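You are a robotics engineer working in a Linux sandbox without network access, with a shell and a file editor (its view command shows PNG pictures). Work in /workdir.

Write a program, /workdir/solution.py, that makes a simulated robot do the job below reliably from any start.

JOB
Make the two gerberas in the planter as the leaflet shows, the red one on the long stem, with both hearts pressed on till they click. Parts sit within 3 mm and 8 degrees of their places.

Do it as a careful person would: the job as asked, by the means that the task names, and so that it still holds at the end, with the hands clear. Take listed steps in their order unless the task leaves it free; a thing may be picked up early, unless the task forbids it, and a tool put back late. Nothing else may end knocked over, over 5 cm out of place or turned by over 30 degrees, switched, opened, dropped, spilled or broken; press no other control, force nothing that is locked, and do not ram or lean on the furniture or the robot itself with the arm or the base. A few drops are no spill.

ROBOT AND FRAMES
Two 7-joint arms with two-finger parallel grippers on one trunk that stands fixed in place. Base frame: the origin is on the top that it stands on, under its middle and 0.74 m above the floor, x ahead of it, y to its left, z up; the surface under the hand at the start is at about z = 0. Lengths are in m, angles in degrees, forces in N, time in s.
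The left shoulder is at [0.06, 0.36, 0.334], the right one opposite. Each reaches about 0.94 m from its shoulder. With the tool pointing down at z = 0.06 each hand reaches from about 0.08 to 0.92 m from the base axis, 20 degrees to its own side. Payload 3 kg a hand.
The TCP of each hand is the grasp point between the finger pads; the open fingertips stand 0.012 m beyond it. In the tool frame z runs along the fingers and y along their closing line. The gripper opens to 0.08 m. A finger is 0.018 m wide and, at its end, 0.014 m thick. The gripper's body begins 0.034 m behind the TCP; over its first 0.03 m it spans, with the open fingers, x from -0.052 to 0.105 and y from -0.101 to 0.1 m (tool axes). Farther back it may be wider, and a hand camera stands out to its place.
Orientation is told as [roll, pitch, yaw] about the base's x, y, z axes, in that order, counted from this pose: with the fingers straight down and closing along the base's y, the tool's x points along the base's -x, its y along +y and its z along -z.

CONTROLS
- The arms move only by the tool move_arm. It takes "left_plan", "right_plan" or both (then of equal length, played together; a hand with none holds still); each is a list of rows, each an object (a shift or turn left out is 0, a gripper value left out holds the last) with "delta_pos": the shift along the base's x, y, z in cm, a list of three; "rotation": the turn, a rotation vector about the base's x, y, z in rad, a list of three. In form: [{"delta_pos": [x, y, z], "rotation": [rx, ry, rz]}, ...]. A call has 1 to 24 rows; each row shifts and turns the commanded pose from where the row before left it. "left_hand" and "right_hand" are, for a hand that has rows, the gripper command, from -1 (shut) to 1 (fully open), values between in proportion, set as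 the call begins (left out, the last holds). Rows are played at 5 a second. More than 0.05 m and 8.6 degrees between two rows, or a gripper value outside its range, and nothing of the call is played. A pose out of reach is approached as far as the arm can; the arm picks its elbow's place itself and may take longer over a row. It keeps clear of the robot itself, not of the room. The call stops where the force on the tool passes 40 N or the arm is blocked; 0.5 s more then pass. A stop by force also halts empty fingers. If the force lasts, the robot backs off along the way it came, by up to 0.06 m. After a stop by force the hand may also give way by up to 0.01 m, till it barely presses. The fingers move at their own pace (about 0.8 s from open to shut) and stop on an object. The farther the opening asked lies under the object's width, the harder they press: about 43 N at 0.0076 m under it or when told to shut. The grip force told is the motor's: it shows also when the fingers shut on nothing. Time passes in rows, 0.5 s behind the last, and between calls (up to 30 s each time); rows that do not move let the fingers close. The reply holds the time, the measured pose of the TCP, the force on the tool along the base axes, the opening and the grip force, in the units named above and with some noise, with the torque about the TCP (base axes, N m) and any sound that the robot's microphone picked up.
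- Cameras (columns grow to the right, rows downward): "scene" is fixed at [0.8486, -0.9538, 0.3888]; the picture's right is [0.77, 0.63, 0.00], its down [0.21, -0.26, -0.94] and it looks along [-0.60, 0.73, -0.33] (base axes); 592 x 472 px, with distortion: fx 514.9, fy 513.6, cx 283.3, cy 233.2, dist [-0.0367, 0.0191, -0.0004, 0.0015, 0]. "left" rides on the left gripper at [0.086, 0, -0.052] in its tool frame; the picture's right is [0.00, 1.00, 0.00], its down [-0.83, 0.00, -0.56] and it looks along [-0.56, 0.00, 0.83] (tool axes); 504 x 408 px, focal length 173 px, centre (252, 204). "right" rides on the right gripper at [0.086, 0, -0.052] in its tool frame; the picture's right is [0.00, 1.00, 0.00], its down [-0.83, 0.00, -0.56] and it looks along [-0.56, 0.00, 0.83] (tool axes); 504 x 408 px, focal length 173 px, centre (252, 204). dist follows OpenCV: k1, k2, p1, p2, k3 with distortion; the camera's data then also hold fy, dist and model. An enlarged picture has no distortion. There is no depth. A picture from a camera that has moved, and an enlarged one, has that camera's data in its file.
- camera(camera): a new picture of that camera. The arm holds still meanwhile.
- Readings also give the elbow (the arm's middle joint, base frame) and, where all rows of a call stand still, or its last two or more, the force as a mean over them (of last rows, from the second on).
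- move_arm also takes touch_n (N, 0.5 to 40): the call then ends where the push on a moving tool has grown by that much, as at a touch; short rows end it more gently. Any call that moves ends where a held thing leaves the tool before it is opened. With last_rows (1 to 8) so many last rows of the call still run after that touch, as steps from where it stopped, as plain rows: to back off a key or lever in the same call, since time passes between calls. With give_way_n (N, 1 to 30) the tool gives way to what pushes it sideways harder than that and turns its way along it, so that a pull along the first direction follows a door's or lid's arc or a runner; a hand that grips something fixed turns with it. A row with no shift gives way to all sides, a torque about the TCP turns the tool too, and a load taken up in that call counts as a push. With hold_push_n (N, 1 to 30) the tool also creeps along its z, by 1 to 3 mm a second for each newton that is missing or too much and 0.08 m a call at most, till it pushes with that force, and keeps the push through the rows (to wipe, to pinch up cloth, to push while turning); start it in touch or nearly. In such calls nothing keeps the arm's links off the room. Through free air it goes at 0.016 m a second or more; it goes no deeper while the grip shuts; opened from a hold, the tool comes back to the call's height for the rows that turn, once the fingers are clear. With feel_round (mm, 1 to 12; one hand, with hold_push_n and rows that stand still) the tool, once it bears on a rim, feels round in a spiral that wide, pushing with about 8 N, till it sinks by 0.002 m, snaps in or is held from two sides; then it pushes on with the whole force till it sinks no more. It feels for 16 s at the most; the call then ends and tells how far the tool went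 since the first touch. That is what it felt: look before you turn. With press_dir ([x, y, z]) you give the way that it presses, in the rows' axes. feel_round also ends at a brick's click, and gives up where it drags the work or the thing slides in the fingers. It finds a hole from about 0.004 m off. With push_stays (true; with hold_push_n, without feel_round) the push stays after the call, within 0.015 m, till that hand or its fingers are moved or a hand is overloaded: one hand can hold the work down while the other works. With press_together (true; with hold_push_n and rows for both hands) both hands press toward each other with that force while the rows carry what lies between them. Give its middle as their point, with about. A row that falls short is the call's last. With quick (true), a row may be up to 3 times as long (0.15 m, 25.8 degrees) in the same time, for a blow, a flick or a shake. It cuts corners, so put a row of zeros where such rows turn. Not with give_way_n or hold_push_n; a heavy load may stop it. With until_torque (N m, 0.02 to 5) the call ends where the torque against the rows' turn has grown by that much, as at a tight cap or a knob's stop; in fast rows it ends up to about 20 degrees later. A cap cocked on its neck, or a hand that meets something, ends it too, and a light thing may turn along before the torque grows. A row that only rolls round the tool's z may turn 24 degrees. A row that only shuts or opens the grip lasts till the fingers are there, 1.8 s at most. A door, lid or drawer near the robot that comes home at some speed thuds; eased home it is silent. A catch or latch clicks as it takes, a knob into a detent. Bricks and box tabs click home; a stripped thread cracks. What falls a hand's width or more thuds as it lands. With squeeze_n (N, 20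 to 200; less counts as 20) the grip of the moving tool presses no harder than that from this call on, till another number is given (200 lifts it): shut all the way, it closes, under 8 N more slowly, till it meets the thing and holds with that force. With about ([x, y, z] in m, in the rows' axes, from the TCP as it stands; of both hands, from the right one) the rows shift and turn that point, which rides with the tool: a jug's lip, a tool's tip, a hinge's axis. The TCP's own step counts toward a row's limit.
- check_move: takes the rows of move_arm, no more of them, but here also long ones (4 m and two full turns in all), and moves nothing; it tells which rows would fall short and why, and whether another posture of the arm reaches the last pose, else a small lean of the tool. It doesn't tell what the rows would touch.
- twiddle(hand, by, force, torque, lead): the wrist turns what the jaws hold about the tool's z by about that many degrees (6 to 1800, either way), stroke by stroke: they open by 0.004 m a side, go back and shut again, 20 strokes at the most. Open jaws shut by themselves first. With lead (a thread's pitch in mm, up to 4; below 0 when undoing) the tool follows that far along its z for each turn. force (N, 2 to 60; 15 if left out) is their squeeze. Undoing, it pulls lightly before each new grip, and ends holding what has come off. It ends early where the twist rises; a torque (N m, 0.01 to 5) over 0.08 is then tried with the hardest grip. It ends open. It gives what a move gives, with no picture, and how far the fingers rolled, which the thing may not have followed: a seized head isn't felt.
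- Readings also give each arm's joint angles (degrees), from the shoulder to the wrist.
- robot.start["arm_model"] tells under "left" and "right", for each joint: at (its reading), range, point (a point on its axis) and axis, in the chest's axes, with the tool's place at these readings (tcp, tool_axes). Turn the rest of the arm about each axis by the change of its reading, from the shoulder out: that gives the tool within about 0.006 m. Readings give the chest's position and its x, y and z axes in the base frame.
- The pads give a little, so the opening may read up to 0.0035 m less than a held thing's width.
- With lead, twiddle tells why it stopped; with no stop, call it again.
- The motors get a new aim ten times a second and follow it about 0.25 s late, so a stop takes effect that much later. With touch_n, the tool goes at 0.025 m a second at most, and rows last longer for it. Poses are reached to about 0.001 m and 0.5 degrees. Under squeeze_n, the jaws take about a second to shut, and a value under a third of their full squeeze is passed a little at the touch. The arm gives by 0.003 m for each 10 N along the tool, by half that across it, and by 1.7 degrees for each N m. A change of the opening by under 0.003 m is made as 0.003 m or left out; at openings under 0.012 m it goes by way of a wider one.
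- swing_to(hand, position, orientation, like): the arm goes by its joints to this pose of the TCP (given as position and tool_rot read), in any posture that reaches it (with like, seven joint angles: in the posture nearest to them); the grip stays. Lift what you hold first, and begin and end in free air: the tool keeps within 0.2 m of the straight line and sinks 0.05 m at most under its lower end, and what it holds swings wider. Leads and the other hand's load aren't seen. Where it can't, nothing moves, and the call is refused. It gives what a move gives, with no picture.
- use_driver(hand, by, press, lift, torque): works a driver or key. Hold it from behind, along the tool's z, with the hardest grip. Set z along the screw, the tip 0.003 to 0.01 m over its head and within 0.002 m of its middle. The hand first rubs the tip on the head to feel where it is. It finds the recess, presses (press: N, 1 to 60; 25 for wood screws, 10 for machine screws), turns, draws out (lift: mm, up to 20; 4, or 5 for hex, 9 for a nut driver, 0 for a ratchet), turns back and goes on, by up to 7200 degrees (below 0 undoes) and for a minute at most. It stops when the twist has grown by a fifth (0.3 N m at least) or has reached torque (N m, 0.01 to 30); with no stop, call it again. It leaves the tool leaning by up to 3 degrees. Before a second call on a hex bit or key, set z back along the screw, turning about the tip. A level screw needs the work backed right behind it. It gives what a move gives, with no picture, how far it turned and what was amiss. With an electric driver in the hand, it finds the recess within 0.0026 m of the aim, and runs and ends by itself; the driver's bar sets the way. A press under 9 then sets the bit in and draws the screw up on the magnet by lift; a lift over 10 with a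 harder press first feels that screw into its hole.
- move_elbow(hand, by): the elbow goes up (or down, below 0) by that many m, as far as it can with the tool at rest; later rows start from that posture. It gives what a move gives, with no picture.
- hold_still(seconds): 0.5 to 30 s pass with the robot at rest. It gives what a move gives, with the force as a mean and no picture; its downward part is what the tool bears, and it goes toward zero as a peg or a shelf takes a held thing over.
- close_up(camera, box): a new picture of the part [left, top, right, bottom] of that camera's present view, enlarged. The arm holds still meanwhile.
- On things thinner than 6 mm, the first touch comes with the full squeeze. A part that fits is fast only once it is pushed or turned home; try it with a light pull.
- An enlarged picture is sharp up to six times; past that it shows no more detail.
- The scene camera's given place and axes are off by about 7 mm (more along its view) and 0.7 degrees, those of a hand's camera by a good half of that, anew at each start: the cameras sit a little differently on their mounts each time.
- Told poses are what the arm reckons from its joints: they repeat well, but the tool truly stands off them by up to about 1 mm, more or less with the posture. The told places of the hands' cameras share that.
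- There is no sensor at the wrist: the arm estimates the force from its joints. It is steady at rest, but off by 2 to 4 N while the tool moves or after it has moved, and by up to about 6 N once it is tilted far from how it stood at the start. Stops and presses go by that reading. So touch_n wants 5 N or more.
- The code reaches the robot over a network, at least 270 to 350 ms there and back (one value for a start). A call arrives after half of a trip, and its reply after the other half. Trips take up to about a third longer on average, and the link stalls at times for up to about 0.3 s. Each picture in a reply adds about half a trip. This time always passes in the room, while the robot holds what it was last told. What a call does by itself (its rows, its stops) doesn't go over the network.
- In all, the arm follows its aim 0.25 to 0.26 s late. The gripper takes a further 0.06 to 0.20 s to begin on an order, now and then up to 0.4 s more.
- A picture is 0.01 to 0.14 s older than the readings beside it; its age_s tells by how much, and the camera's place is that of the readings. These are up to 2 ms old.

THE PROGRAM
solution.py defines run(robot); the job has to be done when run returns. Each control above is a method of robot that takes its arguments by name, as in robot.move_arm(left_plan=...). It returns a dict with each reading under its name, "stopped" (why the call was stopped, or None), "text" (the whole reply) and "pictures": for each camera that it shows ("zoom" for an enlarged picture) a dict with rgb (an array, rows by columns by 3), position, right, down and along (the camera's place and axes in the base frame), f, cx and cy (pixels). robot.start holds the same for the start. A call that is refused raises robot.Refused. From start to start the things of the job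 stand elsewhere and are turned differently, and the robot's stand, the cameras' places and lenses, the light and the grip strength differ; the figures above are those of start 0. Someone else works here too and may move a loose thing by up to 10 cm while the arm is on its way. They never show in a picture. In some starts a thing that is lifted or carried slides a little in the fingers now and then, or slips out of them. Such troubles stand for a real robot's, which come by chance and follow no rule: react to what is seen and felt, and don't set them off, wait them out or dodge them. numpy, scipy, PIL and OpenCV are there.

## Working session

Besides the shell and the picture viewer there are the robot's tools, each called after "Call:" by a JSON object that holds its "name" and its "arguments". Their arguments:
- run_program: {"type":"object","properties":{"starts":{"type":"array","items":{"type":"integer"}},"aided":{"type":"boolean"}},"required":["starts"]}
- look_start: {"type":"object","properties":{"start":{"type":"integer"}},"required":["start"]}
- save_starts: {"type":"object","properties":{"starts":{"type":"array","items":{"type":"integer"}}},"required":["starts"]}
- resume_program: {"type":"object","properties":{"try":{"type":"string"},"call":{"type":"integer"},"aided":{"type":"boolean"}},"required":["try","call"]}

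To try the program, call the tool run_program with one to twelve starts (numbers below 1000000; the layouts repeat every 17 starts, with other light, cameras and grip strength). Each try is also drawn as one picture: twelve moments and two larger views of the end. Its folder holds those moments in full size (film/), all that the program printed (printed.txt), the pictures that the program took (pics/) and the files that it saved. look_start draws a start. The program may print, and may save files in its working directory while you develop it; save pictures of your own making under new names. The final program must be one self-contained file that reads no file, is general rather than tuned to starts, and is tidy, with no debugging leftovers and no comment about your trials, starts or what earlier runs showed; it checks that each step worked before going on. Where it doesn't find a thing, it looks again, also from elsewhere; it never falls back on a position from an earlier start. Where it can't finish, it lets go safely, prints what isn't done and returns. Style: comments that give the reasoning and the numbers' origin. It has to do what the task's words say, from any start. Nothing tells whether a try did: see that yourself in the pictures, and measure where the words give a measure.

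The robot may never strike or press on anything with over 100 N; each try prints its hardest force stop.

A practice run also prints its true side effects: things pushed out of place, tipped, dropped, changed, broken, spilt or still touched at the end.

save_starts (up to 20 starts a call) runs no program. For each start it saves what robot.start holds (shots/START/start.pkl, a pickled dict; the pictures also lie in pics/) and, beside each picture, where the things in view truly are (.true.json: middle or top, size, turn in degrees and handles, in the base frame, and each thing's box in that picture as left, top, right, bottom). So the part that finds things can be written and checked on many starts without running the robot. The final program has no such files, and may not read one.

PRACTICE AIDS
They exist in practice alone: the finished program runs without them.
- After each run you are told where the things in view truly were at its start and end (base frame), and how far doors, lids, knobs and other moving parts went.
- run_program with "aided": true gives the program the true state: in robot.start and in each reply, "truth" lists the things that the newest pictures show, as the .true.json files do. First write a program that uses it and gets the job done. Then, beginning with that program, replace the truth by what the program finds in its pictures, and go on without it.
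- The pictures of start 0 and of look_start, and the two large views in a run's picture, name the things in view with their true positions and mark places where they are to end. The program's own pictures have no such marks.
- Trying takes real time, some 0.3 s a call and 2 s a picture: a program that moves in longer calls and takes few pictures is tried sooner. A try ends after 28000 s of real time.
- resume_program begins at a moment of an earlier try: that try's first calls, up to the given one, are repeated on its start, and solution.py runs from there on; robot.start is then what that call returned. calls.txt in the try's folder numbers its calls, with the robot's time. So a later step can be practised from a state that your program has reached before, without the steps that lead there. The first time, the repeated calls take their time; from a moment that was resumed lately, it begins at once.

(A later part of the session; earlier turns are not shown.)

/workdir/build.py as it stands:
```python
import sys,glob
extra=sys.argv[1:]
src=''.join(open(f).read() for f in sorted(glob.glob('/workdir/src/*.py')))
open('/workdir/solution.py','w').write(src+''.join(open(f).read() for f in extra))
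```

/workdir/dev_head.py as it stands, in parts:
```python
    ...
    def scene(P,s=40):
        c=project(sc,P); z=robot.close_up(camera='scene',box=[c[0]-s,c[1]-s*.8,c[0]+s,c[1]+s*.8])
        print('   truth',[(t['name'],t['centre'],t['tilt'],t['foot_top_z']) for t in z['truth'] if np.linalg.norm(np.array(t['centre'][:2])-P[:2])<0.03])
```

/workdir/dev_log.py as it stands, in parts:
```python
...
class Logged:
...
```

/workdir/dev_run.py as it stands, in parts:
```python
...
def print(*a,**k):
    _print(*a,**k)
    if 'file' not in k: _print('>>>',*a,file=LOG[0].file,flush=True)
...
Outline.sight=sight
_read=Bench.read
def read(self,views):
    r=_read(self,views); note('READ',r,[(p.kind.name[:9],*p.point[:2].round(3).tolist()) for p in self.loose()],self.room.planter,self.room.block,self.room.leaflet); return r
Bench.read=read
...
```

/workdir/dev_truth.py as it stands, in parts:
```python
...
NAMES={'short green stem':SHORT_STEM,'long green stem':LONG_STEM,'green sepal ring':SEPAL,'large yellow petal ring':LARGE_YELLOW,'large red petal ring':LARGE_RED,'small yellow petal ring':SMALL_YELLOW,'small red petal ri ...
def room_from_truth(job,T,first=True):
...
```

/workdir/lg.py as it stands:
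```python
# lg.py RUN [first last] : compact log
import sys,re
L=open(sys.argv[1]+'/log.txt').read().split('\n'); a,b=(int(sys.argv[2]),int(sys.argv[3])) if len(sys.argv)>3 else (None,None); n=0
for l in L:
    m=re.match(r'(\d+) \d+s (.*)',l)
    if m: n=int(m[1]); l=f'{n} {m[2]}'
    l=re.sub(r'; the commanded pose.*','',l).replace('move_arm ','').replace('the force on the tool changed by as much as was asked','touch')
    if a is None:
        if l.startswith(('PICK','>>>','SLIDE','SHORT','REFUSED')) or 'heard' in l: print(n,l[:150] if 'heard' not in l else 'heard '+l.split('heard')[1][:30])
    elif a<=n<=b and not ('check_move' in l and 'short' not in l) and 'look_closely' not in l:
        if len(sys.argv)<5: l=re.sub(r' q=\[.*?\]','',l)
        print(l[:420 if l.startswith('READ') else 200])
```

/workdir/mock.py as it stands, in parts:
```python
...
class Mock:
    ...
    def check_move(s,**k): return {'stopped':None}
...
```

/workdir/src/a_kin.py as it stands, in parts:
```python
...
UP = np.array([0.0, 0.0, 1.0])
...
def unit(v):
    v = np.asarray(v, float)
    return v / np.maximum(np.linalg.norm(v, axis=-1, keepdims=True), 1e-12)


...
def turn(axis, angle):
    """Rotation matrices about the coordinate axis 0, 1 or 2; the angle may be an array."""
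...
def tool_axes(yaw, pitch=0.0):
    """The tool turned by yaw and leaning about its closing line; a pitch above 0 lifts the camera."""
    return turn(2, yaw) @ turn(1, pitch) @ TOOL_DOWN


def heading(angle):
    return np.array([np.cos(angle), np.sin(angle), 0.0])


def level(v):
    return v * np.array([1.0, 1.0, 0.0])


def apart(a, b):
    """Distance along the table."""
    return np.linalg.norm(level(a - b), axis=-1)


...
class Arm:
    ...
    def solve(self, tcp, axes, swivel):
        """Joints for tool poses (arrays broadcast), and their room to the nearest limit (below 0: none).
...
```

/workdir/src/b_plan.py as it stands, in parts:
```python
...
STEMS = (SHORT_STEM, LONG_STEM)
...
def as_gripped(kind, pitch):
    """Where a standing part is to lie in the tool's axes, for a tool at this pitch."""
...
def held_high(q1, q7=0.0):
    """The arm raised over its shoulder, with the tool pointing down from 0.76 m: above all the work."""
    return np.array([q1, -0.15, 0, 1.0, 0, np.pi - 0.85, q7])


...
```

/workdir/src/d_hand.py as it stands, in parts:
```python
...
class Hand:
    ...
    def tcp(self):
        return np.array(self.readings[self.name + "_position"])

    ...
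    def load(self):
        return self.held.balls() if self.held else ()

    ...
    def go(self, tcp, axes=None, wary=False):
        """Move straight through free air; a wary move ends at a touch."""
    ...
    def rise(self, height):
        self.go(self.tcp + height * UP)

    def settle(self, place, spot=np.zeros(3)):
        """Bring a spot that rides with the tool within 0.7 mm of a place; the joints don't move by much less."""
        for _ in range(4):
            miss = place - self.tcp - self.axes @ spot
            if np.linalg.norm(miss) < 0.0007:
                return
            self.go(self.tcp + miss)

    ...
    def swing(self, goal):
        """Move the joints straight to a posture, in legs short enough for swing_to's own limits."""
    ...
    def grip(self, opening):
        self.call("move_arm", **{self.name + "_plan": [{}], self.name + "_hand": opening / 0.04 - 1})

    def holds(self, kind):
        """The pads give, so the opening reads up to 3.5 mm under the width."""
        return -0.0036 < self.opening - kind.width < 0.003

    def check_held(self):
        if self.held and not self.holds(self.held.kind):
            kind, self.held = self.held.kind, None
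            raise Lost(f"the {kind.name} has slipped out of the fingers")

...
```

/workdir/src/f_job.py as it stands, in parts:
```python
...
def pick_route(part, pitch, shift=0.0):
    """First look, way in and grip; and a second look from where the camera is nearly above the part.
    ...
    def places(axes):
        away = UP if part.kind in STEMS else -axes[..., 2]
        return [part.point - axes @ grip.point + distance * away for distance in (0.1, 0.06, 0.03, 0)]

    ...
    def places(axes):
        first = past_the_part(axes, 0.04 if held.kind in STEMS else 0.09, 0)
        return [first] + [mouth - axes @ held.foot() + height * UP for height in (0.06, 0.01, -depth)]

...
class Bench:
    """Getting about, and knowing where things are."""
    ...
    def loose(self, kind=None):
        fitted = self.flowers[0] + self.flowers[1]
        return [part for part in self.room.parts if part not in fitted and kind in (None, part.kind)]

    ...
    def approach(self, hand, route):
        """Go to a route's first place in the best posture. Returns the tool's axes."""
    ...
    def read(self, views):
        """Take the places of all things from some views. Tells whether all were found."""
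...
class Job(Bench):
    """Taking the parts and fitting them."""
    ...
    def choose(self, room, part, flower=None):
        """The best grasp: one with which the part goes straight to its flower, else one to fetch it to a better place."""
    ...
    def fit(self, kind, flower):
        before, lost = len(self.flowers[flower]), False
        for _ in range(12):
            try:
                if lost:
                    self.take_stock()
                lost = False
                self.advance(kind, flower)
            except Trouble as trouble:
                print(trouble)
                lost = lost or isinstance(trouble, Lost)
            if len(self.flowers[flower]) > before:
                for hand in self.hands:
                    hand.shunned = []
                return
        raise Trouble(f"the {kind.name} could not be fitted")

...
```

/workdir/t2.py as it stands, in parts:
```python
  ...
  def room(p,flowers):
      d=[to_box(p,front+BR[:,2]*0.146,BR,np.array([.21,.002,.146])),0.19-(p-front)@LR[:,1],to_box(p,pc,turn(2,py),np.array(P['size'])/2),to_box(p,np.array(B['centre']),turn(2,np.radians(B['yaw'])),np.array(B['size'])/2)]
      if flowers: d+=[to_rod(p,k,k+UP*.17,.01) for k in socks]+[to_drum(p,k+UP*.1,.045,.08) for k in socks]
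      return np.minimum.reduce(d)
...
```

View /workdir/m1.png

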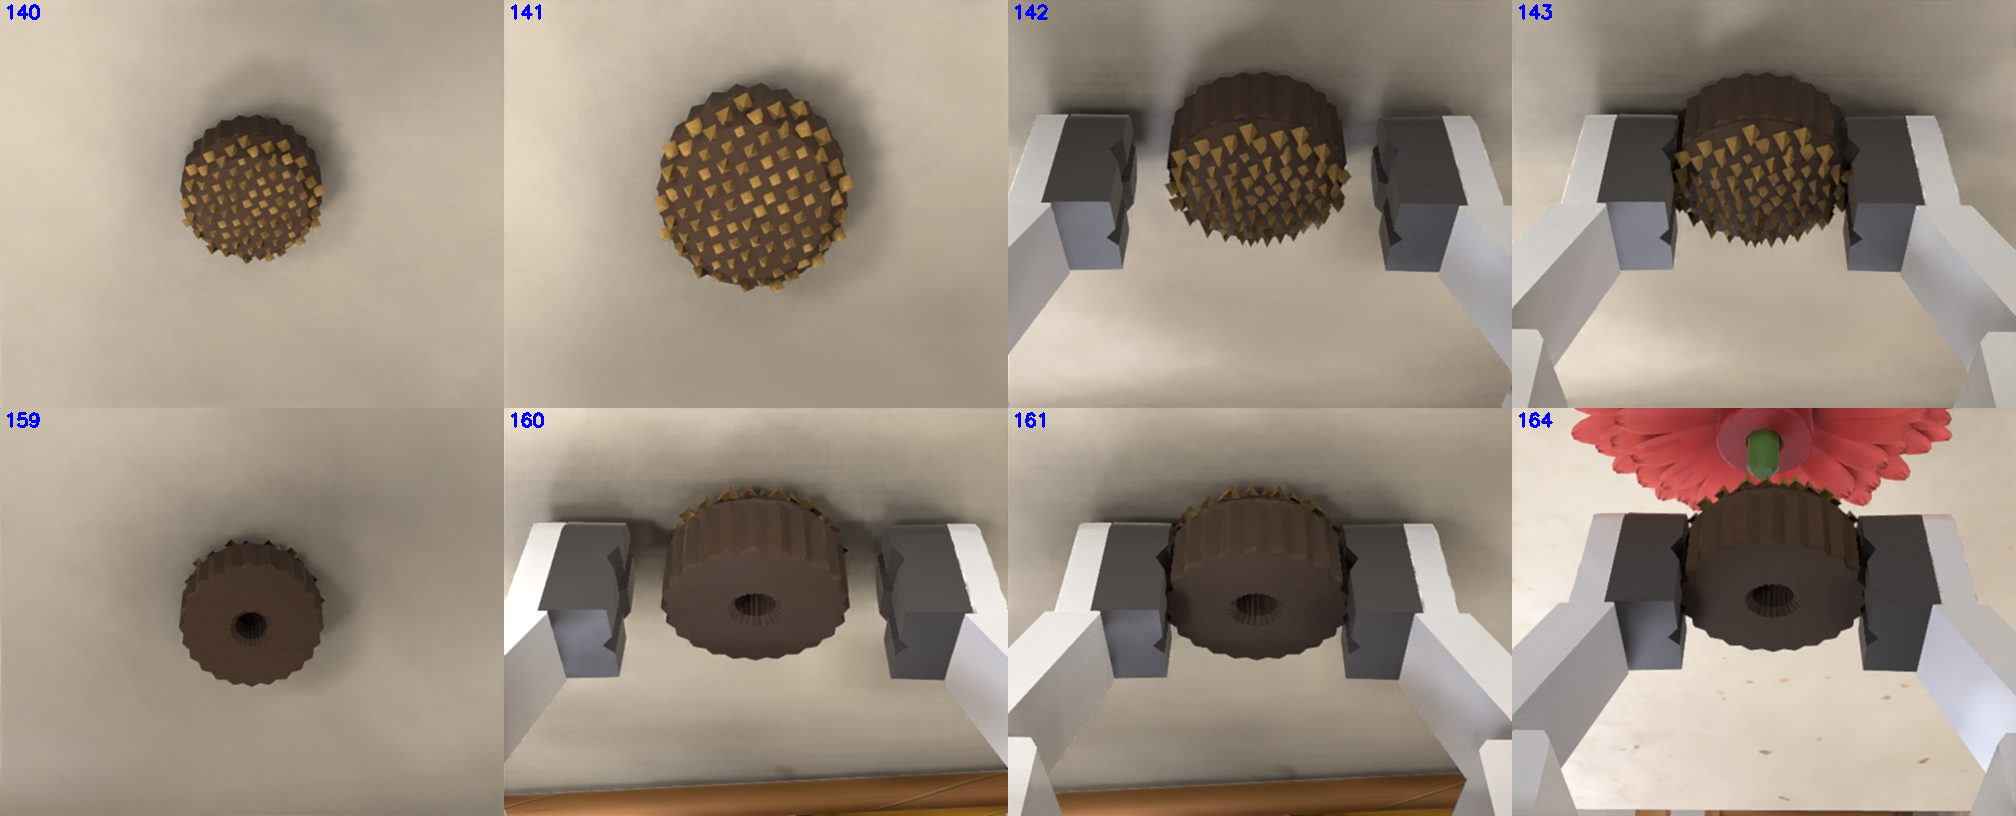

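```bash
cd /workdir && cat > dev_slip.py <<'E'

def note(*a): print(*a,file=LOG[0].file,flush=True)
LOG=[]
def truth(job):
    T={}
    for cam in('scene',):
        for t in LOG[0].camera(camera=cam)['truth']: T[t['name'],tuple(np.round(t['centre'],3))]=t
    return list(T.values())
def run(robot):
    L=Logged(robot); LOG.append(L); job=Job(L)
    import json
    T=robot.start['truth']
    room_from_truth(job,T)
    room_from_truth(job,truth(job))
    print(len(job.room.parts),'parts',T[0])
    n=0
    for rnd in range(5):
        for part in sorted(job.loose(),key=lambda p:p.kind in STEMS):
            kind=part.kind
            try:
                g=job.choose(job.room,part)
                if g.worth<0.012 or g.shift: continue
                hand=g.hand; route=pick_route(part,g.pitch); hand.shunned=[]
                hand.grip(route.scene['opening']); axes=job.approach(hand,route); first,_,near,grip=route.places(axes)
                hand.go(near,axes); hand.go(grip); hand.grip(0); at=hand.tcp
                if not hand.holds(kind): print('missed',kind.name); hand.grip(.06); hand.go(first); job.room.parts.remove(part); continue
                hand.held=as_gripped(kind,g.pitch); job.room.parts.remove(part); n+=1; t0=L.n; note('PICK',kind.name)
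                hand.go(first); hand.check_held(); hand.rise(0.12 if kind not in STEMS else 0.02); hand.check_held()
                up=hand.tcp; to=level(job.room.planter[0]-up); hand.go(up+0.1*unit(to)); hand.check_held(); hand.go(up); hand.check_held()
                hand.go(at+0.045*UP); hand.check_held()
                tt=[t for t in L.camera(camera=hand.name)['truth'] if NAMES.get(t['name']) is kind and np.linalg.norm(t['centre']-hand.tcp)<.09]
                for t in tt:
                    d=((t['centre']-hand.tcp)@hand.axes-(hand.held.point-hand.held.axis*kind.height/2))*1000
                    if abs(d).max()>2 or t['tilt']>1: print('slide',n,kind.name,d.round(1),t['tilt'],hand.opening)
                hand.settle(at+0.04*UP) if kind in STEMS else None
                hand.go(at+0.0005*UP,wary=True); hand.grip(route.scene['opening']); hand.held=None; job.room.parts.append(part); hand.go(first)
            except Trouble as e:
                print(n,kind.name,'call',L.n,str(e)[:70],hand.tcp.round(3),hand.opening)
                hand.held=None; hand.grip(.06)
                try: hand.go(level(hand.tcp)+max(hand.tcp[2],.3)*UP)
                except Trouble: pass
                for t in L.camera(camera=hand.name)['truth']:
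                    if NAMES.get(t['name']) is kind: print('   ',{k:v for k,v in t.items() if k in('centre','yaw','tilt','foot_top_z')})
                room_from_truth(job,L.truth,False)
    print(n,'picks')
E
python3 build.py dev_truth.py dev_log.py dev_slip.py
```

```text
(no output)
```

Call:
{"name": "run_program", "arguments": {"starts": [52], "aided": true}}

```text
start 52: the program ran to its end; ended at 1230 s after 793 calls; force stops 0; side effects: none; picture: runs/019_start52/film.png
truly, at the start (base frame, m): stick planter middle [0.274, -0.184, 0.026], turned 42.0 degrees; long green stem middle [0.368, -0.049, 0.083], turned 45.0 degrees; green sepal ring middle [0.059, -0.176, 0.006], turned -52.0 degrees; large red petal ring middle [0.204, -0.013, 0.006], turned -97.0 degrees; small red petal ring middle [0.525, -0.165, 0.006], turned -43.0 degrees; short green stem middle [0.438, -0.12, 0.066], turned 45.0 degrees; green sepal ring middle [0.316, -0.346, 0.006], turned 84.0 degrees; large yellow petal ring middle [0.508, -0.299, 0.006], turned 127.0 degrees; small yellow petal ring middle [0.199, 0.157, 0.006], turned -64.0 degrees; brown flower heart middle [0.09, -0.057, 0.007], turned -49.0 degrees; brown flower heart middle [0.411, -0.374, 0.007], turned -77.0 degrees; leaflet middle [0.628, -0.032, 0.133], turned -41.0 degrees; stem block middle [0.403, -0.085, 0.015], turned -45.0 degrees
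truly, at the end (base frame, m): stick planter middle [0.274, -0.184, 0.026], turned 42.0 degrees; long green stem middle [0.368, -0.05, 0.083], turned 44.0 degrees; green sepal ring middle [0.03, -0.197, 0.006], turned -39.0 degrees; large red petal ring middle [0.203, -0.013, 0.006], turned -86.0 degrees; small red petal ring middle [0.524, -0.161, 0.006], turned -44.0 degrees; short green stem middle [0.438, -0.12, 0.066], turned 45.0 degrees; green sepal ring middle [0.326, -0.343, 0.006], turned -126.0 degrees; large yellow petal ring middle [0.506, -0.295, 0.006], turned 129.0 degrees; small yellow petal ring middle [0.199, 0.154, 0.006], turned -64.0 degrees; brown flower heart middle [0.09, -0.057, 0.007], turned -49.0 degrees; brown flower heart middle [0.409, -0.372, 0.007], turned -77.0 degrees; stem block middle [0.403, -0.085, 0.015], turned -45.0 degrees; leaflet middle [0.628, -0.032, 0.133], turned -41.0 degrees
10 parts {'name': 'stick planter', 'centre': [0.274, -0.184, 0.026], 'size': [0.214, 0.074, 0.052], 'yaw': 42.0, 'tilt': 0, 'foot_top_z': [0.0, 0.052]}
1 sepal ring call 14 the left hand did not get there: out of reach [ 0.058 -0.176  0.225] 0.0175
    {'centre': [0.058, -0.176, 0.006], 'yaw': -51.0, 'tilt': 0, 'foot_top_z': [0.0, 0.011]}
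    {'centre': [0.316, -0.346, 0.006], 'yaw': 84.0, 'tilt': 0, 'foot_top_z': [0.0, 0.011]}
13 sepal ring call 217 the left hand did not get there: stopped in row 6 (left hand): the hel [ 0.317 -0.346  0.062] 0.0
    {'centre': [0.059, -0.176, 0.006], 'yaw': -51.0, 'tilt': 0, 'foot_top_z': [0.0, 0.011]}
    {'centre': [0.317, -0.345, 0.006], 'yaw': 109.0, 'tilt': 0, 'foot_top_z': [0.0, 0.011]}
the right arm would meet the robot itself
the right arm would meet the robot itself
19 sepal ring call 323 the left hand did not get there: stopped in row 4 (left hand): the hel [ 0.059 -0.176  0.133] 0.0
    {'centre': [0.029, -0.198, 0.006], 'yaw': -49.0, 'tilt': 0, 'foot_top_z': [0.0, 0.011]}
    {'centre': [0.317, -0.345, 0.006], 'yaw': 109.0, 'tilt': 0, 'foot_top_z': [0.0, 0.011]}
22 sepal ring call 369 the left hand did not get there: out of reach [ 0.316 -0.344  0.226] 0.0178
    {'centre': [0.029, -0.198, 0.006], 'yaw': -49.0, 'tilt': 0, 'foot_top_z': [0.0, 0.011]}
    {'centre': [0.316, -0.344, 0.006], 'yaw': 109.0, 'tilt': 0, 'foot_top_z': [0.0, 0.011]}
the right arm would meet the robot itself
the right arm would meet the robot itself
the right arm's swing was stopped: stopped (left hand): the arm was blocked; the commanded pose is now the measured one
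31 sepal ring call 528 the left hand did not get there: out of reach [ 0.316 -0.344  0.228] 0.0175
    {'centre': [0.03, -0.197, 0.006], 'yaw': -39.0, 'tilt': 0, 'foot_top_z': [0.0, 0.011]}
    {'centre': [0.317, -0.344, 0.006], 'yaw': 109.0, 'tilt': 0, 'foot_top_z': [0.0, 0.011]}
the right arm would meet the robot itself
40 sepal ring call 686 the left hand did not get there: out of reach [ 0.317 -0.344  0.232] 0.0175
    {'centre': [0.03, -0.197, 0.006], 'yaw': -39.0, 'tilt': 0, 'foot_top_z': [0.0, 0.011]}
    {'centre': [0.326, -0.343, 0.006], 'yaw': -126.0, 'tilt': 180, 'foot_top_z': [0.0, 0.011]}
the right arm would meet the robot itself
45 picks
```

```bash
cd /workdir && sed -i 's/for _ in range(12):/for _ in range(6):/' src/f_job.py && python3 - <<'E'
s=open('dev_run.py').read()
s=s.replace("self.room.planter,self.room.block,self.room.leaflet); return r","np.round(self.room.planter[0],3) if self.room.planter else None); odd(); return r")
s=s.replace("_read=Bench.read","""def odd():
    for t in LOG[0].truth or []:
        if t['name'] in NAMES and t['tilt']>3: note('>>> odd',t['name'],t['centre'],'yaw',t['yaw'],'tilt',t['tilt'],t['foot_top_z'])
_read=Bench.read""")
open('dev_run.py','w').write(s)
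E
python3 build.py dev_truth.py dev_log.py dev_run.py
```

```text
(no output)
```

Call:
{"name": "run_program", "arguments": {"starts": [53,56,57,64,67,54], "aided": true}}

```text
start 53: the program ran to its end; ended at 593 s after 391 calls; force stops 0; side effects: none; picture: runs/020_start53/film.png
truly, at the start (base frame, m): stick planter middle [0.337, 0.206, 0.026], turned -145.0 degrees; long green stem middle [0.409, 0.134, 0.083], turned -45.0 degrees; green sepal ring middle [0.48, 0.381, 0.006], turned -70.0 degrees; large red petal ring middle [0.185, 0.287, 0.006], turned 88.0 degrees; small red petal ring middle [0.313, -0.167, 0.006], turned -173.0 degrees; short green stem middle [0.338, 0.063, 0.066], turned -45.0 degrees; green sepal ring middle [0.175, 0.116, 0.006], turned 123.0 degrees; large yellow petal ring middle [0.277, -0.02, 0.006], turned -144.0 degrees; small yellow petal ring middle [0.588, 0.249, 0.006], turned 134.0 degrees; brown flower heart middle [0.443, 0.073, 0.007], turned 144.0 degrees; brown flower heart middle [0.105, 0.062, 0.007], turned 60.0 degrees; leaflet middle [0.582, -0.028, 0.133], turned -135.0 degrees; stem block middle [0.373, 0.099, 0.015], turned -135.0 degrees
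truly, at the end (base frame, m): stick planter middle [0.337, 0.206, 0.026], turned -145.0 degrees; long green stem middle [0.384, 0.239, 0.103], turned -55.0 degrees; green sepal ring middle [0.289, 0.172, 0.116], turned -180.0 degrees; large red petal ring middle [0.185, 0.287, 0.006], turned 88.0 degrees; small red petal ring middle [0.313, -0.167, 0.006], turned -173.0 degrees; short green stem middle [0.289, 0.172, 0.086], turned -5.0 degrees; green sepal ring middle [0.384, 0.239, 0.151], turned 97.0 degrees; large yellow petal ring middle [0.289, 0.172, 0.127], turned -169.0 degrees; small yellow petal ring middle [0.588, 0.249, 0.006], turned 134.0 degrees; brown flower heart middle [0.443, 0.073, 0.007], turned 144.0 degrees; brown flower heart middle [0.105, 0.062, 0.007], turned 60.0 degrees; stem block middle [0.373, 0.099, 0.015], turned -135.0 degrees
the sepal ring is not between the fingers as it should be
the right hand has no room there
the right hand has no room there
the right arm would meet the robot itself
the right hand has no room there
the right arm would meet the robot itself
the right arm would meet the robot itself
the right hand has no room there
the right arm would meet the robot itself
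the right hand has no room there
the right hand has no room there
GAVE UP the large red ring could not be fitted

start 56: the program ran to its end; ended at 424 s after 276 calls; force stops 0; side effects: none; picture: runs/020_start56/film.png
truly, at the start (base frame, m): stick planter middle [0.238, -0.271, 0.026], turned 91.0 degrees; long green stem middle [0.349, -0.09, 0.083], turned 23.0 degrees; green sepal ring middle [0.063, -0.226, 0.006], turned -173.0 degrees; large red petal ring middle [0.225, -0.024, 0.006], turned 129.0 degrees; small red petal ring middle [0.489, -0.402, 0.006], turned -55.0 degrees; short green stem middle [0.388, -0.182, 0.066], turned 23.0 degrees; green sepal ring middle [0.344, -0.386, 0.006], turned 138.0 degrees; large yellow petal ring middle [0.61, -0.256, 0.006], turned -123.0 degrees; small yellow petal ring middle [0.29, 0.22, 0.006], turned -169.0 degrees; brown flower heart middle [0.085, 0.016, 0.007], turned -164.0 degrees; brown flower heart middle [0.477, -0.206, 0.007], turned 111.0 degrees; leaflet middle [0.596, 0.008, 0.133], turned -45.0 degrees; stem block middle [0.368, -0.136, 0.015], turned -67.0 degrees
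truly, at the end (base frame, m): stick planter middle [0.238, -0.271, 0.026], turned 91.0 degrees; long green stem middle [0.237, -0.213, 0.103], turned -6.0 degrees; green sepal ring middle [0.063, -0.226, 0.006], turned -173.0 degrees; large red petal ring middle [0.225, -0.024, 0.006], turned 129.0 degrees; small red petal ring middle [0.489, -0.402, 0.006], turned -55.0 degrees; short green stem middle [0.239, -0.329, 0.086], turned 14.0 degrees; green sepal ring middle [0.239, -0.329, 0.116], turned -28.0 degrees; large yellow petal ring middle [0.61, -0.256, 0.006], turned -123.0 degrees; small yellow petal ring middle [0.29, 0.22, 0.006], turned -169.0 degrees; brown flower heart middle [0.085, 0.016, 0.007], turned -164.0 degrees; brown flower heart middle [0.477, -0.206, 0.007], turned 111.0 degrees; stem block middle [0.368, -0.136, 0.015], turned -67.0 degrees
the left hand has no room there
the left hand has no room there
the left hand has no room there
the left hand has no room there
the left hand has no room there
the left hand has no room there
GAVE UP the sepal ring could not be fitted

start 57: the program ran to its end; ended at 267 s after 150 calls; force stops 0; side effects: none; picture: runs/020_start57/film.png
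truly, at the start (base frame, m): stick planter middle [0.178, 0.099, 0.026], turned -9.0 degrees; long green stem middle [0.379, 0.311, 0.083], turned 17.0 degrees; green sepal ring middle [0.431, 0.079, 0.006], turned 108.0 degrees; large red petal ring middle [0.344, 0.482, 0.006], turned 13.0 degrees; small red petal ring middle [0.353, -0.175, 0.006], turned -68.0 degrees; short green stem middle [0.408, 0.215, 0.066], turned 17.0 degrees; green sepal ring middle [0.245, -0.044, 0.006], turned -161.0 degrees; large yellow petal ring middle [0.405, -0.017, 0.006], turned -175.0 degrees; small yellow petal ring middle [0.272, 0.214, 0.006], turned 127.0 degrees; brown flower heart middle [0.119, 0.228, 0.007], turned -49.0 degrees; brown flower heart middle [0.199, -0.25, 0.007], turned 85.0 degrees; leaflet middle [0.664, 0.119, 0.133], turned -91.0 degrees; stem block middle [0.393, 0.263, 0.015], turned -73.0 degrees; pen pot middle [0.69, -0.398, 0.049], turned -76.0 degrees
truly, at the end (base frame, m): stick planter middle [0.178, 0.099, 0.026], turned -9.0 degrees; long green stem middle [0.379, 0.311, 0.083], turned 17.0 degrees; green sepal ring middle [0.431, 0.079, 0.006], turned 108.0 degrees; large red petal ring middle [0.344, 0.482, 0.006], turned 13.0 degrees; small red petal ring middle [0.353, -0.175, 0.006], turned -68.0 degrees; short green stem middle [0.408, 0.215, 0.066], turned 17.0 degrees; green sepal ring middle [0.245, -0.044, 0.006], turned -161.0 degrees; large yellow petal ring middle [0.405, -0.017, 0.006], turned -175.0 degrees; small yellow petal ring middle [0.272, 0.214, 0.006], turned 127.0 degrees; brown flower heart middle [0.119, 0.228, 0.007], turned -49.0 degrees; brown flower heart middle [0.199, -0.25, 0.007], turned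 85.0 degrees; stem block middle [0.393, 0.263, 0.015], turned -73.0 degrees
the right arm would meet the robot itself
the right arm would meet the robot itself
the right arm would meet the robot itself
the right arm would meet the robot itself
the right hand has no room there
the right hand has no room there
the right hand has no room there
the right hand has no room there
the right hand has no room there
the right hand has no room there
GAVE UP the short stem could not be fitted

start 64: the program ran to its end; ended at 636 s after 424 calls; force stops 0; side effects: none; picture: runs/020_start64/film.png
truly, at the start (base frame, m): stick planter middle [0.316, -0.239, 0.026], turned 93.0 degrees; long green stem middle [0.382, -0.064, 0.083], turned 45.0 degrees; green sepal ring middle [0.154, 0.183, 0.006], turned -92.0 degrees; large red petal ring middle [0.214, 0.014, 0.006], turned -130.0 degrees; small red petal ring middle [0.659, -0.292, 0.006], turned -69.0 degrees; short green stem middle [0.454, -0.134, 0.066], turned 45.0 degrees; green sepal ring middle [0.556, -0.428, 0.006], turned 85.0 degrees; large yellow petal ring middle [0.562, -0.207, 0.006], turned 43.0 degrees; small yellow petal ring middle [0.106, -0.188, 0.006], turned 68.0 degrees; brown flower heart middle [0.074, -0.073, 0.007], turned 117.0 degrees; brown flower heart middle [0.423, -0.416, 0.007], turned 99.0 degrees; leaflet middle [0.61, 0.043, 0.133], turned -46.0 degrees; stem block middle [0.418, -0.099, 0.015], turned -45.0 degrees
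truly, at the end (base frame, m): stick planter middle [0.316, -0.239, 0.026], turned 93.0 degrees; long green stem middle [0.313, -0.181, 0.103], turned 31.0 degrees; large red petal ring middle [0.314, -0.181, 0.162], turned -126.0 degrees; small red petal ring middle [0.314, -0.181, 0.173], turned -43.0 degrees; short green stem middle [0.318, -0.297, 0.086], turned 31.0 degrees; green sepal ring middle [0.313, -0.181, 0.151], turned 102.0 degrees; large yellow petal ring middle [0.318, -0.297, 0.127], turned -1.0 degrees; small yellow petal ring middle [0.318, -0.297, 0.138], turned 179.0 degrees; brown flower heart middle [0.313, -0.181, 0.186], turned -178.0 degrees; brown flower heart middle [0.318, -0.297, 0.151], turned 155.0 degrees
the left arm's swing was stopped: stopped (left hand): the held thing left the tool; the commanded pose is now the measured one
the heart has slipped out of the fingers

start 67: the program ran to its end; ended at 311 s after 248 calls; force stops 0; side effects: gb red stem is still touched; picture: runs/020_start67/film.png
truly, at the start (base frame, m): stick planter middle [0.281, 0.282, 0.026], turned 141.0 degrees; long green stem middle [0.398, 0.118, 0.083], turned -45.0 degrees; green sepal ring middle [0.166, 0.209, 0.006], turned 74.0 degrees; large red petal ring middle [0.379, 0.356, 0.006], turned 54.0 degrees; small red petal ring middle [0.201, -0.199, 0.006], turned -91.0 degrees; short green stem middle [0.327, 0.047, 0.066], turned -45.0 degrees; green sepal ring middle [0.06, 0.149, 0.006], turned -134.0 degrees; large yellow petal ring middle [0.17, 0.037, 0.006], turned 44.0 degrees; small yellow petal ring middle [0.54, 0.311, 0.006], turned 87.0 degrees; brown flower heart middle [0.447, 0.251, 0.007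], turned -11.0 degrees; brown flower heart middle [0.091, -0.064, 0.007], turned 136.0 degrees; leaflet middle [0.59, 0.002, 0.133], turned -141.0 degrees; stem block middle [0.362, 0.083, 0.015], turned -135.0 degrees
truly, at the end (base frame, m): stick planter middle [0.281, 0.282, 0.026], turned 141.0 degrees; long green stem middle [0.249, 0.325, 0.154], turned 1.0 degrees; green sepal ring middle [0.166, 0.209, 0.006], turned 74.0 degrees; large red petal ring middle [0.379, 0.356, 0.006], turned 54.0 degrees; small red petal ring middle [0.201, -0.199, 0.006], turned -91.0 degrees; short green stem middle [0.326, 0.245, 0.086], turned -60.0 degrees; green sepal ring middle [0.06, 0.149, 0.006], turned -134.0 degrees; large yellow petal ring middle [0.17, 0.037, 0.006], turned 44.0 degrees; small yellow petal ring middle [0.54, 0.311, 0.006], turned 87.0 degrees; brown flower heart middle [0.447, 0.251, 0.007], turned -11.0 degrees; brown flower heart middle [0.091, -0.064, 0.007], turned 136.0 degrees; stem block middle [0.362, 0.083, 0.015], turned -135.0 degrees
the long stem is not between the fingers as it should be
the long stem is not between the fingers as it should be
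the right hand did not get there: out of reach
the long stem is not between the fingers as it should be
the long stem stopped 36 mm short of its seat
the long stem stopped 35 mm short of its seat
GAVE UP the long stem could not be fitted

start 54: the program ran to its end; ended at 635 s after 404 calls; force stops 0; side effects: none; picture: runs/020_start54/film.png
truly, at the start (base frame, m): stick planter middle [0.22, -0.165, 0.026], turned 72.0 degrees; long green stem middle [0.338, -0.055, 0.083], turned 48.0 degrees; green sepal ring middle [0.011, -0.188, 0.006], turned 35.0 degrees; large red petal ring middle [0.31, 0.158, 0.006], turned 151.0 degrees; small red petal ring middle [0.466, -0.285, 0.006], turned 140.0 degrees; short green stem middle [0.412, -0.122, 0.066], turned 48.0 degrees; green sepal ring middle [0.456, -0.504, 0.006], turned -61.0 degrees; large yellow petal ring middle [0.541, -0.173, 0.006], turned -54.0 degrees; small yellow petal ring middle [0.077, 0.116, 0.006], turned 34.0 degrees; brown flower heart middle [0.449, -0.012, 0.007], turned 17.0 degrees; brown flower heart middle [0.385, -0.268, 0.007], turned 94.0 degrees; leaflet middle [0.606, 0.029, 0.133], turned -42.0 degrees; stem block middle [0.375, -0.089, 0.015], turned -42.0 degrees
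truly, at the end (base frame, m): stick planter middle [0.22, -0.165, 0.026], turned 72.0 degrees; long green stem middle [0.238, -0.11, 0.103], turned 32.0 degrees; green sepal ring middle [0.202, -0.22, 0.116], turned -9.0 degrees; large red petal ring middle [0.238, -0.11, 0.162], turned 120.0 degrees; small red petal ring middle [0.238, -0.11, 0.173], turned 129.0 degrees; short green stem middle [0.203, -0.22, 0.086], turned 23.0 degrees; green sepal ring middle [0.238, -0.11, 0.151], turned -14.0 degrees; large yellow petal ring middle [0.202, -0.22, 0.127], turned 132.0 degrees; small yellow petal ring middle [0.202, -0.22, 0.138], turned -75.0 degrees; brown flower heart middle [0.238, -0.11, 0.186], turned -10.0 degrees; brown flower heart middle [0.203, -0.22, 0.151], turned 98.0 degrees
the left arm would meet the robot itself
the right arm would meet the robot itself
```

```bash
cd /workdir && python3 lg.py runs/020_start57 | cut -c1-170 | head -30; python3 lg.py runs/020_start57 128 150 q | cut -c1-250
```

```text
61 PICK heart [0.118 0.228 0.014] right worth 0.013 (0, -0.021, False)
64 REFUSED swing_to it found no way there; nothing moved right [0.138 0.223 0.114] [  82.   25.    0.  119.   -0.   36. -173.]
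65 >>> the right arm would meet the robot itself
66 REFUSED swing_to it found no way there; nothing moved right [0.138 0.223 0.115] [ 111.   29.  -29.  118.   22.   38. -188.]
67 >>> the right arm would meet the robot itself
67 REFUSED swing_to it found no way there; nothing moved right [0.138 0.223 0.115] [  53.   29.   29.  118.  -22.   38. -158.]
68 >>> the right arm would meet the robot itself
69 REFUSED swing_to it found no way there; nothing moved right [0.138 0.223 0.114] [  30.   41.   54.  116.  -47.   47. -143.]
70 >>> the right arm would meet the robot itself
75 >>> the right hand has no room there
75 PICK heart [0.118 0.228 0.014] right worth 0.010 (0.25, 0, False)
92 >>> the right hand has no room there
92 PICK heart [0.118 0.228 0.014] right worth 0.008 (0, 0, False)
107 >>> the right hand has no room there
107 PICK heart [0.118 0.228 0.014] right worth 0.008 (0.25, -0.021, False)
124 >>> the right hand has no room there
124 PICK heart [0.118 0.228 0.014] right worth 0.002 (-0.18, 0.021, False)
137 >>> the right hand has no room there
137 PICK heart [0.118 0.228 0.014] right worth 0.001 (0, 0.021, False)
146 >>> the right hand has no room there
146 >>> GAVE UP the short stem could not be fitted
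128 swing_to right swing<follow<travel t=237.5 [0.1462,0.2282,0.1141] [0.2,-10.3,129.9] F[1.4,-1.3,3.1] w=0.0799 q=[56,27,24,123,-6,26,-48] dq=0.3  
129 check_move right can_go<approach<pick  {'right hand would fall short': "row 3, 4 (row 3: the arm would meet the robot's body; short by 0.025 m and 0.0 degrees; no clear posture reaches the last po
130 swing_to right swing<follow<travel t=239.6 [0.1464,0.2274,0.1142] [0.2,-10.2,129.9] F[-0.1,-0.2,0.9] w=0.0799 q=[37,33,42,122,-27,30,-33] dq=0.3  
131 check_move right can_go<approach<pick  {'right hand would fall short': "row 3, 4 (row 3: the arm would meet the robot's body; short by 0.025 m and 0.0 degrees; no clear posture reaches the last po
132 swing_to right swing<follow<travel t=241.9 [0.1453,0.2277,0.1742] [0.1,-10.0,130.0] F[0.0,-0.1,0.3] w=0.0799 q=[49,21,32,122,-5,34,-47] dq=0.7  
133 swing_to right swing<follow<travel t=243.9 [0.1372,0.2169,0.113] [5.2,-9.2,129.1] F[0.8,-0.3,2.7] w=0.0799 q=[80,24,0,122,19,33,-64] dq=1.9  
134 swing_to right swing<follow<travel t=245.6 [0.1458,0.2274,0.1146] [0.2,-10.1,130.0] F[0.4,-1.2,-0.7] w=0.0799 q=[105,27,-24,121,35,32,-76] dq=3.9  
135 check_move right can_go<approach<pick  {'right hand would fall short': "row 3, 4 (row 3: the arm would meet the robot's body; short by 0.024 m and 0.0 degrees; no clear posture reaches the last po
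136 swing_to right swing<follow<travel t=248.1 [0.1449,0.2326,0.1139] [0.0,-10.2,139.9] F[-0.6,-2.5,0.3] w=0.0799 q=[76,26,5,120,14,30,-71] dq=2.3  
137 check_move right can_go<approach<pick  {'right hand would fall short': "row 1, 2, 3, 4 (row 1: the arm would meet the robot's body; short by 0.005 m and 0.0 degrees; no clear posture reaches the l
>>> the right hand has no room there
PICK heart [0.118 0.228 0.014] right worth 0.001 (0, 0.021, False)
138 right grip<pick<pick t=255.7 [0.145,0.2325,0.1137] [0.0,-10.2,139.9] F[-0.7,-2.4,0.3] w=0.0799 q=[76,26,5,120,14,30,-71]  
139 swing_to right swing<follow<travel t=257.8 [0.1381,0.235,0.1146] [0.1,0.1,110.1] F[-0.2,-1.4,-0.3] w=0.0799 q=[108,30,-25,116,20,39,-41] dq=3.5  
140 check_move right can_go<approach<pick  {'right hand would fall short': "row 1, 2, 3, 4 (row 1: the arm would meet the robot's body; short by 0.019 m and 0.0 degrees; no clear posture reaches the l
141 swing_to right swing<follow<travel t=260.3 [0.1947,0.1424,0.3003] [-0.1,-0.2,115.7] F[0.0,0.1,0.8] w=0.0799 q=[81,-3,-6,127,0,56,-40] dq=5.6  
142 swing_to right swing<follow<travel t=262.2 [0.1777,0.1802,0.154] [0.2,13.7,133.1] F[-1.7,0.0,1.6] w=0.0799 q=[56,21,26,119,-25,53,-36] dq=1.0  
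143 swing_to right swing<follow<travel t=264.1 [0.1302,0.2454,0.1147] [-0.2,-0.1,145.0] F[-0.6,-0.9,1.6] w=0.0799 q=[33,44,54,111,-48,50,-32] dq=0.8  
144 check_move right can_go<approach<pick  {'right hand would fall short': "row 1, 2, 3, 4 (row 1: the arm would meet the robot's body; short by 0.019 m and 0.0 degrees; no clear posture reaches the l
145 swing_to right swing<follow<travel t=266.6 [0.1376,0.2352,0.1146] [0.0,-0.2,109.9] F[-0.5,0.0,0.9] w=0.0799 q=[32,42,53,114,-46,48,2] dq=1.6  
146 check_move right can_go<approach<pick  {'right hand would fall short': "row 1, 2, 3, 4 (row 1: the arm would meet the robot's body; short by 0.019 m and 0.0 degrees; no clear posture reaches the l
>>> the right hand has no room there
>>> GAVE UP the short stem could not be fitted
left mount [1.  1.5 1.3] [ 0.44 -0.09  0.06]
right mount [ 2.3 -2.6  4.6] [0.02 0.55 0.01]
```

```bash
cd /workdir && python3 lg.py runs/020_start56 | grep -v "SLIDE\|SHORT" | cut -c1-170 | head -16; python3 lg.py runs/020_start56 258 276 q | cut -c1-250
```

```text
60 PICK short stem [ 0.388 -0.183  0.131] left worth 0.019 (0, 0, True)
80 REFUSED swing_to it found no way there; nothing moved left [ 0.244 -0.333  0.205] [75. 37. -0. 83.  0. 59. 40.]
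96 PICK long stem [ 0.349 -0.09   0.166] left worth 0.020 (0, 0, True)
128 PICK sepal ring [ 0.345 -0.386  0.011] left worth 0.020 (0, 0, True)
154 PICK sepal ring [ 0.063 -0.227  0.011] left worth 0.017 (-0.18, 0, False)
160 REFUSED swing_to it found no way there; nothing moved left [ 0.058 -0.209  0.117] [101.  21. -10. 130.   2.  19.  15.]
173 >>> the left hand has no room there
173 PICK sepal ring [ 0.063 -0.227  0.011] left worth 0.017 (-0.18, 0, False)
178 REFUSED swing_to it found no way there; nothing moved left [ 0.065 -0.209  0.117] [109.  22. -17. 130.  20.  20. -20.]
188 >>> the left hand has no room there
188 PICK sepal ring [ 0.063 -0.227  0.011] left worth 0.017 (-0.18, 0, False)
207 >>> the left hand has no room there
207 PICK sepal ring [ 0.063 -0.227  0.011] left worth 0.017 (-0.35, 0, False)
208 REFUSED swing_to it found no way there; nothing moved left [ 0.069 -0.192  0.113] [ 72.  20.  15. 139.  -4.   2. -10.]
217 REFUSED swing_to it found no way there; nothing moved left [ 0.069 -0.192  0.113] [ 64.  21.  21. 138. -23.   3.   5.]
221 REFUSED swing_to it found no way there; nothing moved left [ 0.057 -0.192  0.113] [ 97.  19.  -8. 139. -15.   2.  25.]
259 left trace<swing<follow t=418.4 [0.0598,-0.2023,0.1018] [-0.1,-12.6,-87.5] F[1.2,-1.4,-0.5] w=0.0336 q=[52,27,33,130,-44,19,34]  
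260 swing_to left swing<follow<travel t=421.8 [0.0722,-0.1929,0.1134] [0.0,-19.8,-105.0] F[1.3,0.0,-1.4] w=0.0336 q=[112,21,-18,134,56,11,-62] dq=3.9  
261 check_move left can_go<approach<pick  {'left hand would fall short': "row 4 (row 4: the arm would meet the robot's body; short by 0.016 m and 0.0 degrees; no clear posture reaches the last pose fr
262 swing_to left swing<follow<travel t=423.9 [0.0882,-0.2023,0.1127] [-0.2,-20.0,-135.2] F[-1.2,-0.5,-0.2] w=0.0336 q=[106,22,-18,129,55,26,-95] dq=5.0  
263 check_move left can_go<approach<pick  {'left hand would fall short': "row 3, 4 (row 3: the arm would meet the robot's body; short by 0.008 m and 0.0 degrees; no clear posture reaches the last pose
>>> the left hand has no room there
>>> GAVE UP the sepal ring could not be fitted
left mount [ 2.1  0.3 -6.3] [-0.34 -0.09 -0.18]
right mount [-4.4 -1.9  0.3] [-0.27 -0.44  0.1 ]
```

```bash
cd /workdir && cat runs/020*/log.txt runs/01[789]*/log.txt | grep "fall short" | sed 's/.*fall short.: //' | sed 's/[0-9.]\+/N/g; s/\(N, \)\+N/N/g' | sort | uniq -c | sort -rn | cut -c1-420 | head; python3 - <<'E'
import pickle
s=pickle.load(open('/workdir/shots/0/start.pkl','rb')); print(s.keys()); print(s['arm_model']['left'].keys())
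E
python3 lg.py runs/020_start53 | grep -v "SLIDE\|SHORT" | cut -c1-170 | head -24
```

```text
     39 "row N (row N: the arm would meet the robot's body; short by N m and N degrees; no clear posture reaches the last pose from here; it does with the tool turned by [N] degrees about the base axes)"}
     29 "row N (row N: the arm would meet the robot's body; short by N m and N degrees; no clear posture reaches the last pose from here; it does with the tool turned by [-N, -N] degrees about the base axes)"}
     21 "row N (row N: the arm would meet the robot's body; short by N m and N degrees; no clear posture reaches the last pose from here; it does with the tool turned by [-N] degrees about the base axes)"}
      4 "row N (row N: the arm would meet the robot's body; short by N m and N degrees; no clear posture reaches the last pose from here; it does with the tool turned by [N, -N] degrees about the base axes)"}
      3 'row N (row N: the arm would meet the other arm; short by N m and N degrees; no clear posture reaches the last pose from here; it does with the tool turned by [N] degrees about the base axes)'}
      3 'row N (row N: the arm would meet the other arm; short by N m and N degrees; no clear posture reaches the last pose from here; it does with the tool turned by [-N] degrees about the base axes)'}
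      3 'row N (row N: the arm would meet the other arm; short by N m and N degrees; no clear posture reaches the last pose from here; it does with the tool turned by [-N, -N] degrees about the base axes)'}
      2 "row N (row N: the arm would meet the robot's body; short by N m and N degrees; no clear posture reaches the last pose from here; it does with the tool turned by [N, -N, -N] degrees about the base axes)"}
      1 'row N (row N: the arm would meet the other arm; short by N m and N degrees; no clear posture reaches the last pose from here; it does with the tool turned by [N, -N] degrees about the base axes)'}
      1 'row N (row N: the arm would meet the other arm; short by N m and N degrees; another posture of the arm reaches the last pose)'}
dict_keys(['stopped', 'text', 'clock', 'left_position', 'left_tool_rot', 'left_wrist_force', 'left_wrist_torque', 'left_width', 'left_grip_force', 'left_joint angles', 'left_elbow', 'right_position', 'right_tool_rot', 'right_wrist_force', 'right_wrist_torque', 'right_width', 'right_grip_force', 'right_joint angles', 'right_elbow', 'chest position', 'chest axes', 'pictures', 'arm_model'])
dict_keys(['at', 'range', 'point', 'axis', 'slides', 'tcp', 'tool_axes'])
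58 PICK short stem [0.337 0.064 0.131] right worth 0.020 (0, 0, True)
88 PICK long stem [0.407 0.136 0.166] right worth 0.020 (0, 0, True)
121 PICK sepal ring [0.174 0.116 0.011] right worth 0.020 (0, 0, True)
132 >>> the sepal ring is not between the fingers as it should be
152 PICK sepal ring [0.479 0.381 0.011] left worth 0.019 (0, 0, True)
181 PICK sepal ring [0.087 0.126 0.011] right worth 0.018 (0.25, 0, True)
214 PICK large yellow ring [ 0.275 -0.02   0.011] right worth 0.020 (0, 0, True)
243 PICK large red ring [0.185 0.288 0.011] right worth 0.019 (0, 0, True)
264 >>> the right hand has no room there
264 PICK large red ring [0.185 0.288 0.011] right worth 0.019 (-0.18, 0, False)
288 >>> the right hand has no room there
288 PICK large red ring [0.185 0.288 0.011] right worth 0.011 (0.25, 0, True)
297 REFUSED swing_to it found no way there; nothing moved right [0.192 0.248 0.174] [  55.   21.   22.  121.   -4.   26. -202.]
298 >>> the right arm would meet the robot itself
298 REFUSED swing_to it found no way there; nothing moved right [0.196 0.249 0.173] [  16.   42.   63.  117.  -49.   38. -178.]
315 >>> the right hand has no room there
315 PICK large red ring [0.185 0.288 0.011] right worth 0.011 (0, 0, True)
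319 REFUSED swing_to it found no way there; nothing moved right [0.185 0.288 0.117] [ 79.  35.  -0. 102.   0.  43. -31.]
324 REFUSED swing_to it found no way there; nothing moved right [0.185 0.288 0.117] [ 53.  39.  29. 101. -25.  46. -16.]
329 REFUSED swing_to it found no way there; nothing moved right [0.185 0.288 0.117] [ 31.  55.  58.  98. -54.  59.  -1.]
330 >>> the right arm would meet the robot itself
333 REFUSED swing_to it found no way there; nothing moved right [0.185 0.288 0.117] [  79.   35.   -0.  102.    0.   43. -116.]
334 >>> the right arm would meet the robot itself
337 >>> the right hand has no room there
```

```bash
cd /workdir && cat > dev_guard.py <<'E'

import pickle,re
def run(robot):
    job=Job(robot); L,R=job.hands; rng=np.random.default_rng(1); out=[]
    L.go(np.array([.42,.05,.42])); R.go(np.array([.35,-.45,.45])); R.swing(held_high(-0.9)); L.swing(L.arm.solve(np.array([.35,0,.35]),tool_axes(-.8),0)[0])
    L.grip(.04)
    for i in range(900):
        if i==600: L.grip(.08)
        if i==750: R.swing(held_high(0.3))
        which=rng.choice(3,p=[.7,.15,.15])
        c=[level(R.arm.shoulder),level(L.arm.shoulder),np.zeros(3)][which]
        for _ in range(100):
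            phi=np.radians([rng.uniform(-20,120),rng.uniform(-150,60),rng.uniform(-80,100)][which]); z=rng.choice([.015,.015,.05,.1,.15,.22])
            yaw=rng.uniform(-np.pi,np.pi); pitch=rng.choice([0,0,0,.25,-.3,.5]); axes=tool_axes(yaw,pitch)
            r0=[.26,.34,.2][which]; p0=c+r0*heading(phi)+z*UP
            q,free=L.arm.solve(np.array([p0,p0-.08*heading(phi)]),axes,0)
            if free.min()>.1 and (which==2 or apart(p0,0)>.14): break
        else: continue
        # turn the wrist the way that the joint can
        mid=level(p0)*.5+np.array([.2,0,.3]); total=(q[0,6]-q[0,0])-(L.q[6]-L.q[0])
        a1=turn(2,-total/2)@L.axes; a2=turn(2,-total)@L.axes
        poses=[(mid,a1),(level(p0)+.3*UP,a2),(p0,axes)]+[(p0-.009*k*heading(phi),axes) for k in range(1,22)]
        rows=[]; p,a=L.tcp,L.axes
        for p2,a2 in poses:
            rows.append({'delta_pos':(100*(p2-p)).tolist(),'rotation':Rotation.from_matrix(a2@a.T).as_rotvec().tolist()}); p,a=p2,a2
        try: r=robot.check_move(left_plan=rows)
        except robot.Refused as e: r={'refused':str(e)}
        out.append(dict(which=which,phi=phi,z=z,yaw=yaw,pitch=pitch,poses=poses,opening=L.opening,rq=R.q,text=' '.join(str(v) for k,v in r.items() if 'short' in k or k=='refused')))
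    pickle.dump(out,open('guard.pkl','wb'))
E
python3 build.py dev_guard.py
```

```text
(no output)
```

Call:
{"name": "run_program", "arguments": {"starts": [51], "aided": true}}

```text
start 51: the program ran to its end; ended at 323 s after 909 calls; force stops 0; side effects: none; picture: runs/021_start51/film.png
truly, at the start (base frame, m): stick planter middle [0.245, -0.263, 0.026], turned 68.0 degrees; long green stem middle [0.341, -0.1, 0.083], turned 53.0 degrees; green sepal ring middle [0.082, -0.2, 0.006], turned 174.0 degrees; large red petal ring middle [0.246, -0.012, 0.006], turned 173.0 degrees; small red petal ring middle [0.345, -0.389, 0.006], turned -42.0 degrees; short green stem middle [0.421, -0.161, 0.066], turned 53.0 degrees; green sepal ring middle [0.535, -0.541, 0.006], turned 144.0 degrees; large yellow petal ring middle [0.505, -0.276, 0.006], turned 121.0 degrees; small yellow petal ring middle [0.098, 0.068, 0.006], turned 41.0 degrees; brown flower heart middle [0.249, 0.127, 0.007], turned 31.0 degrees; brown flower heart middle [0.577, -0.195, 0.007], turned -92.0 degrees; leaflet middle [0.616, -0.026, 0.133], turned -45.0 degrees; stem block middle [0.381, -0.131, 0.015], turned -37.0 degrees
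truly, at the end (base frame, m): stick planter middle [0.245, -0.263, 0.026], turned 68.0 degrees; long green stem middle [0.341, -0.1, 0.083], turned 53.0 degrees; green sepal ring middle [0.082, -0.2, 0.006], turned 174.0 degrees; large red petal ring middle [0.246, -0.012, 0.006], turned 173.0 degrees; small red petal ring middle [0.345, -0.389, 0.006], turned -42.0 degrees; short green stem middle [0.421, -0.161, 0.066], turned 53.0 degrees; green sepal ring middle [0.535, -0.541, 0.006], turned 144.0 degrees; large yellow petal ring middle [0.505, -0.276, 0.006], turned 121.0 degrees; small yellow petal ring middle [0.098, 0.068, 0.006], turned 41.0 degrees; brown flower heart middle [0.249, 0.127, 0.007], turned 31.0 degrees; brown flower heart middle [0.577, -0.195, 0.007], turned -92.0 degrees; stem block middle [0.381, -0.131, 0.015], turned -37.0 degrees; leaflet middle [0.616, -0.026, 0.133], turned -45.0 degrees
```

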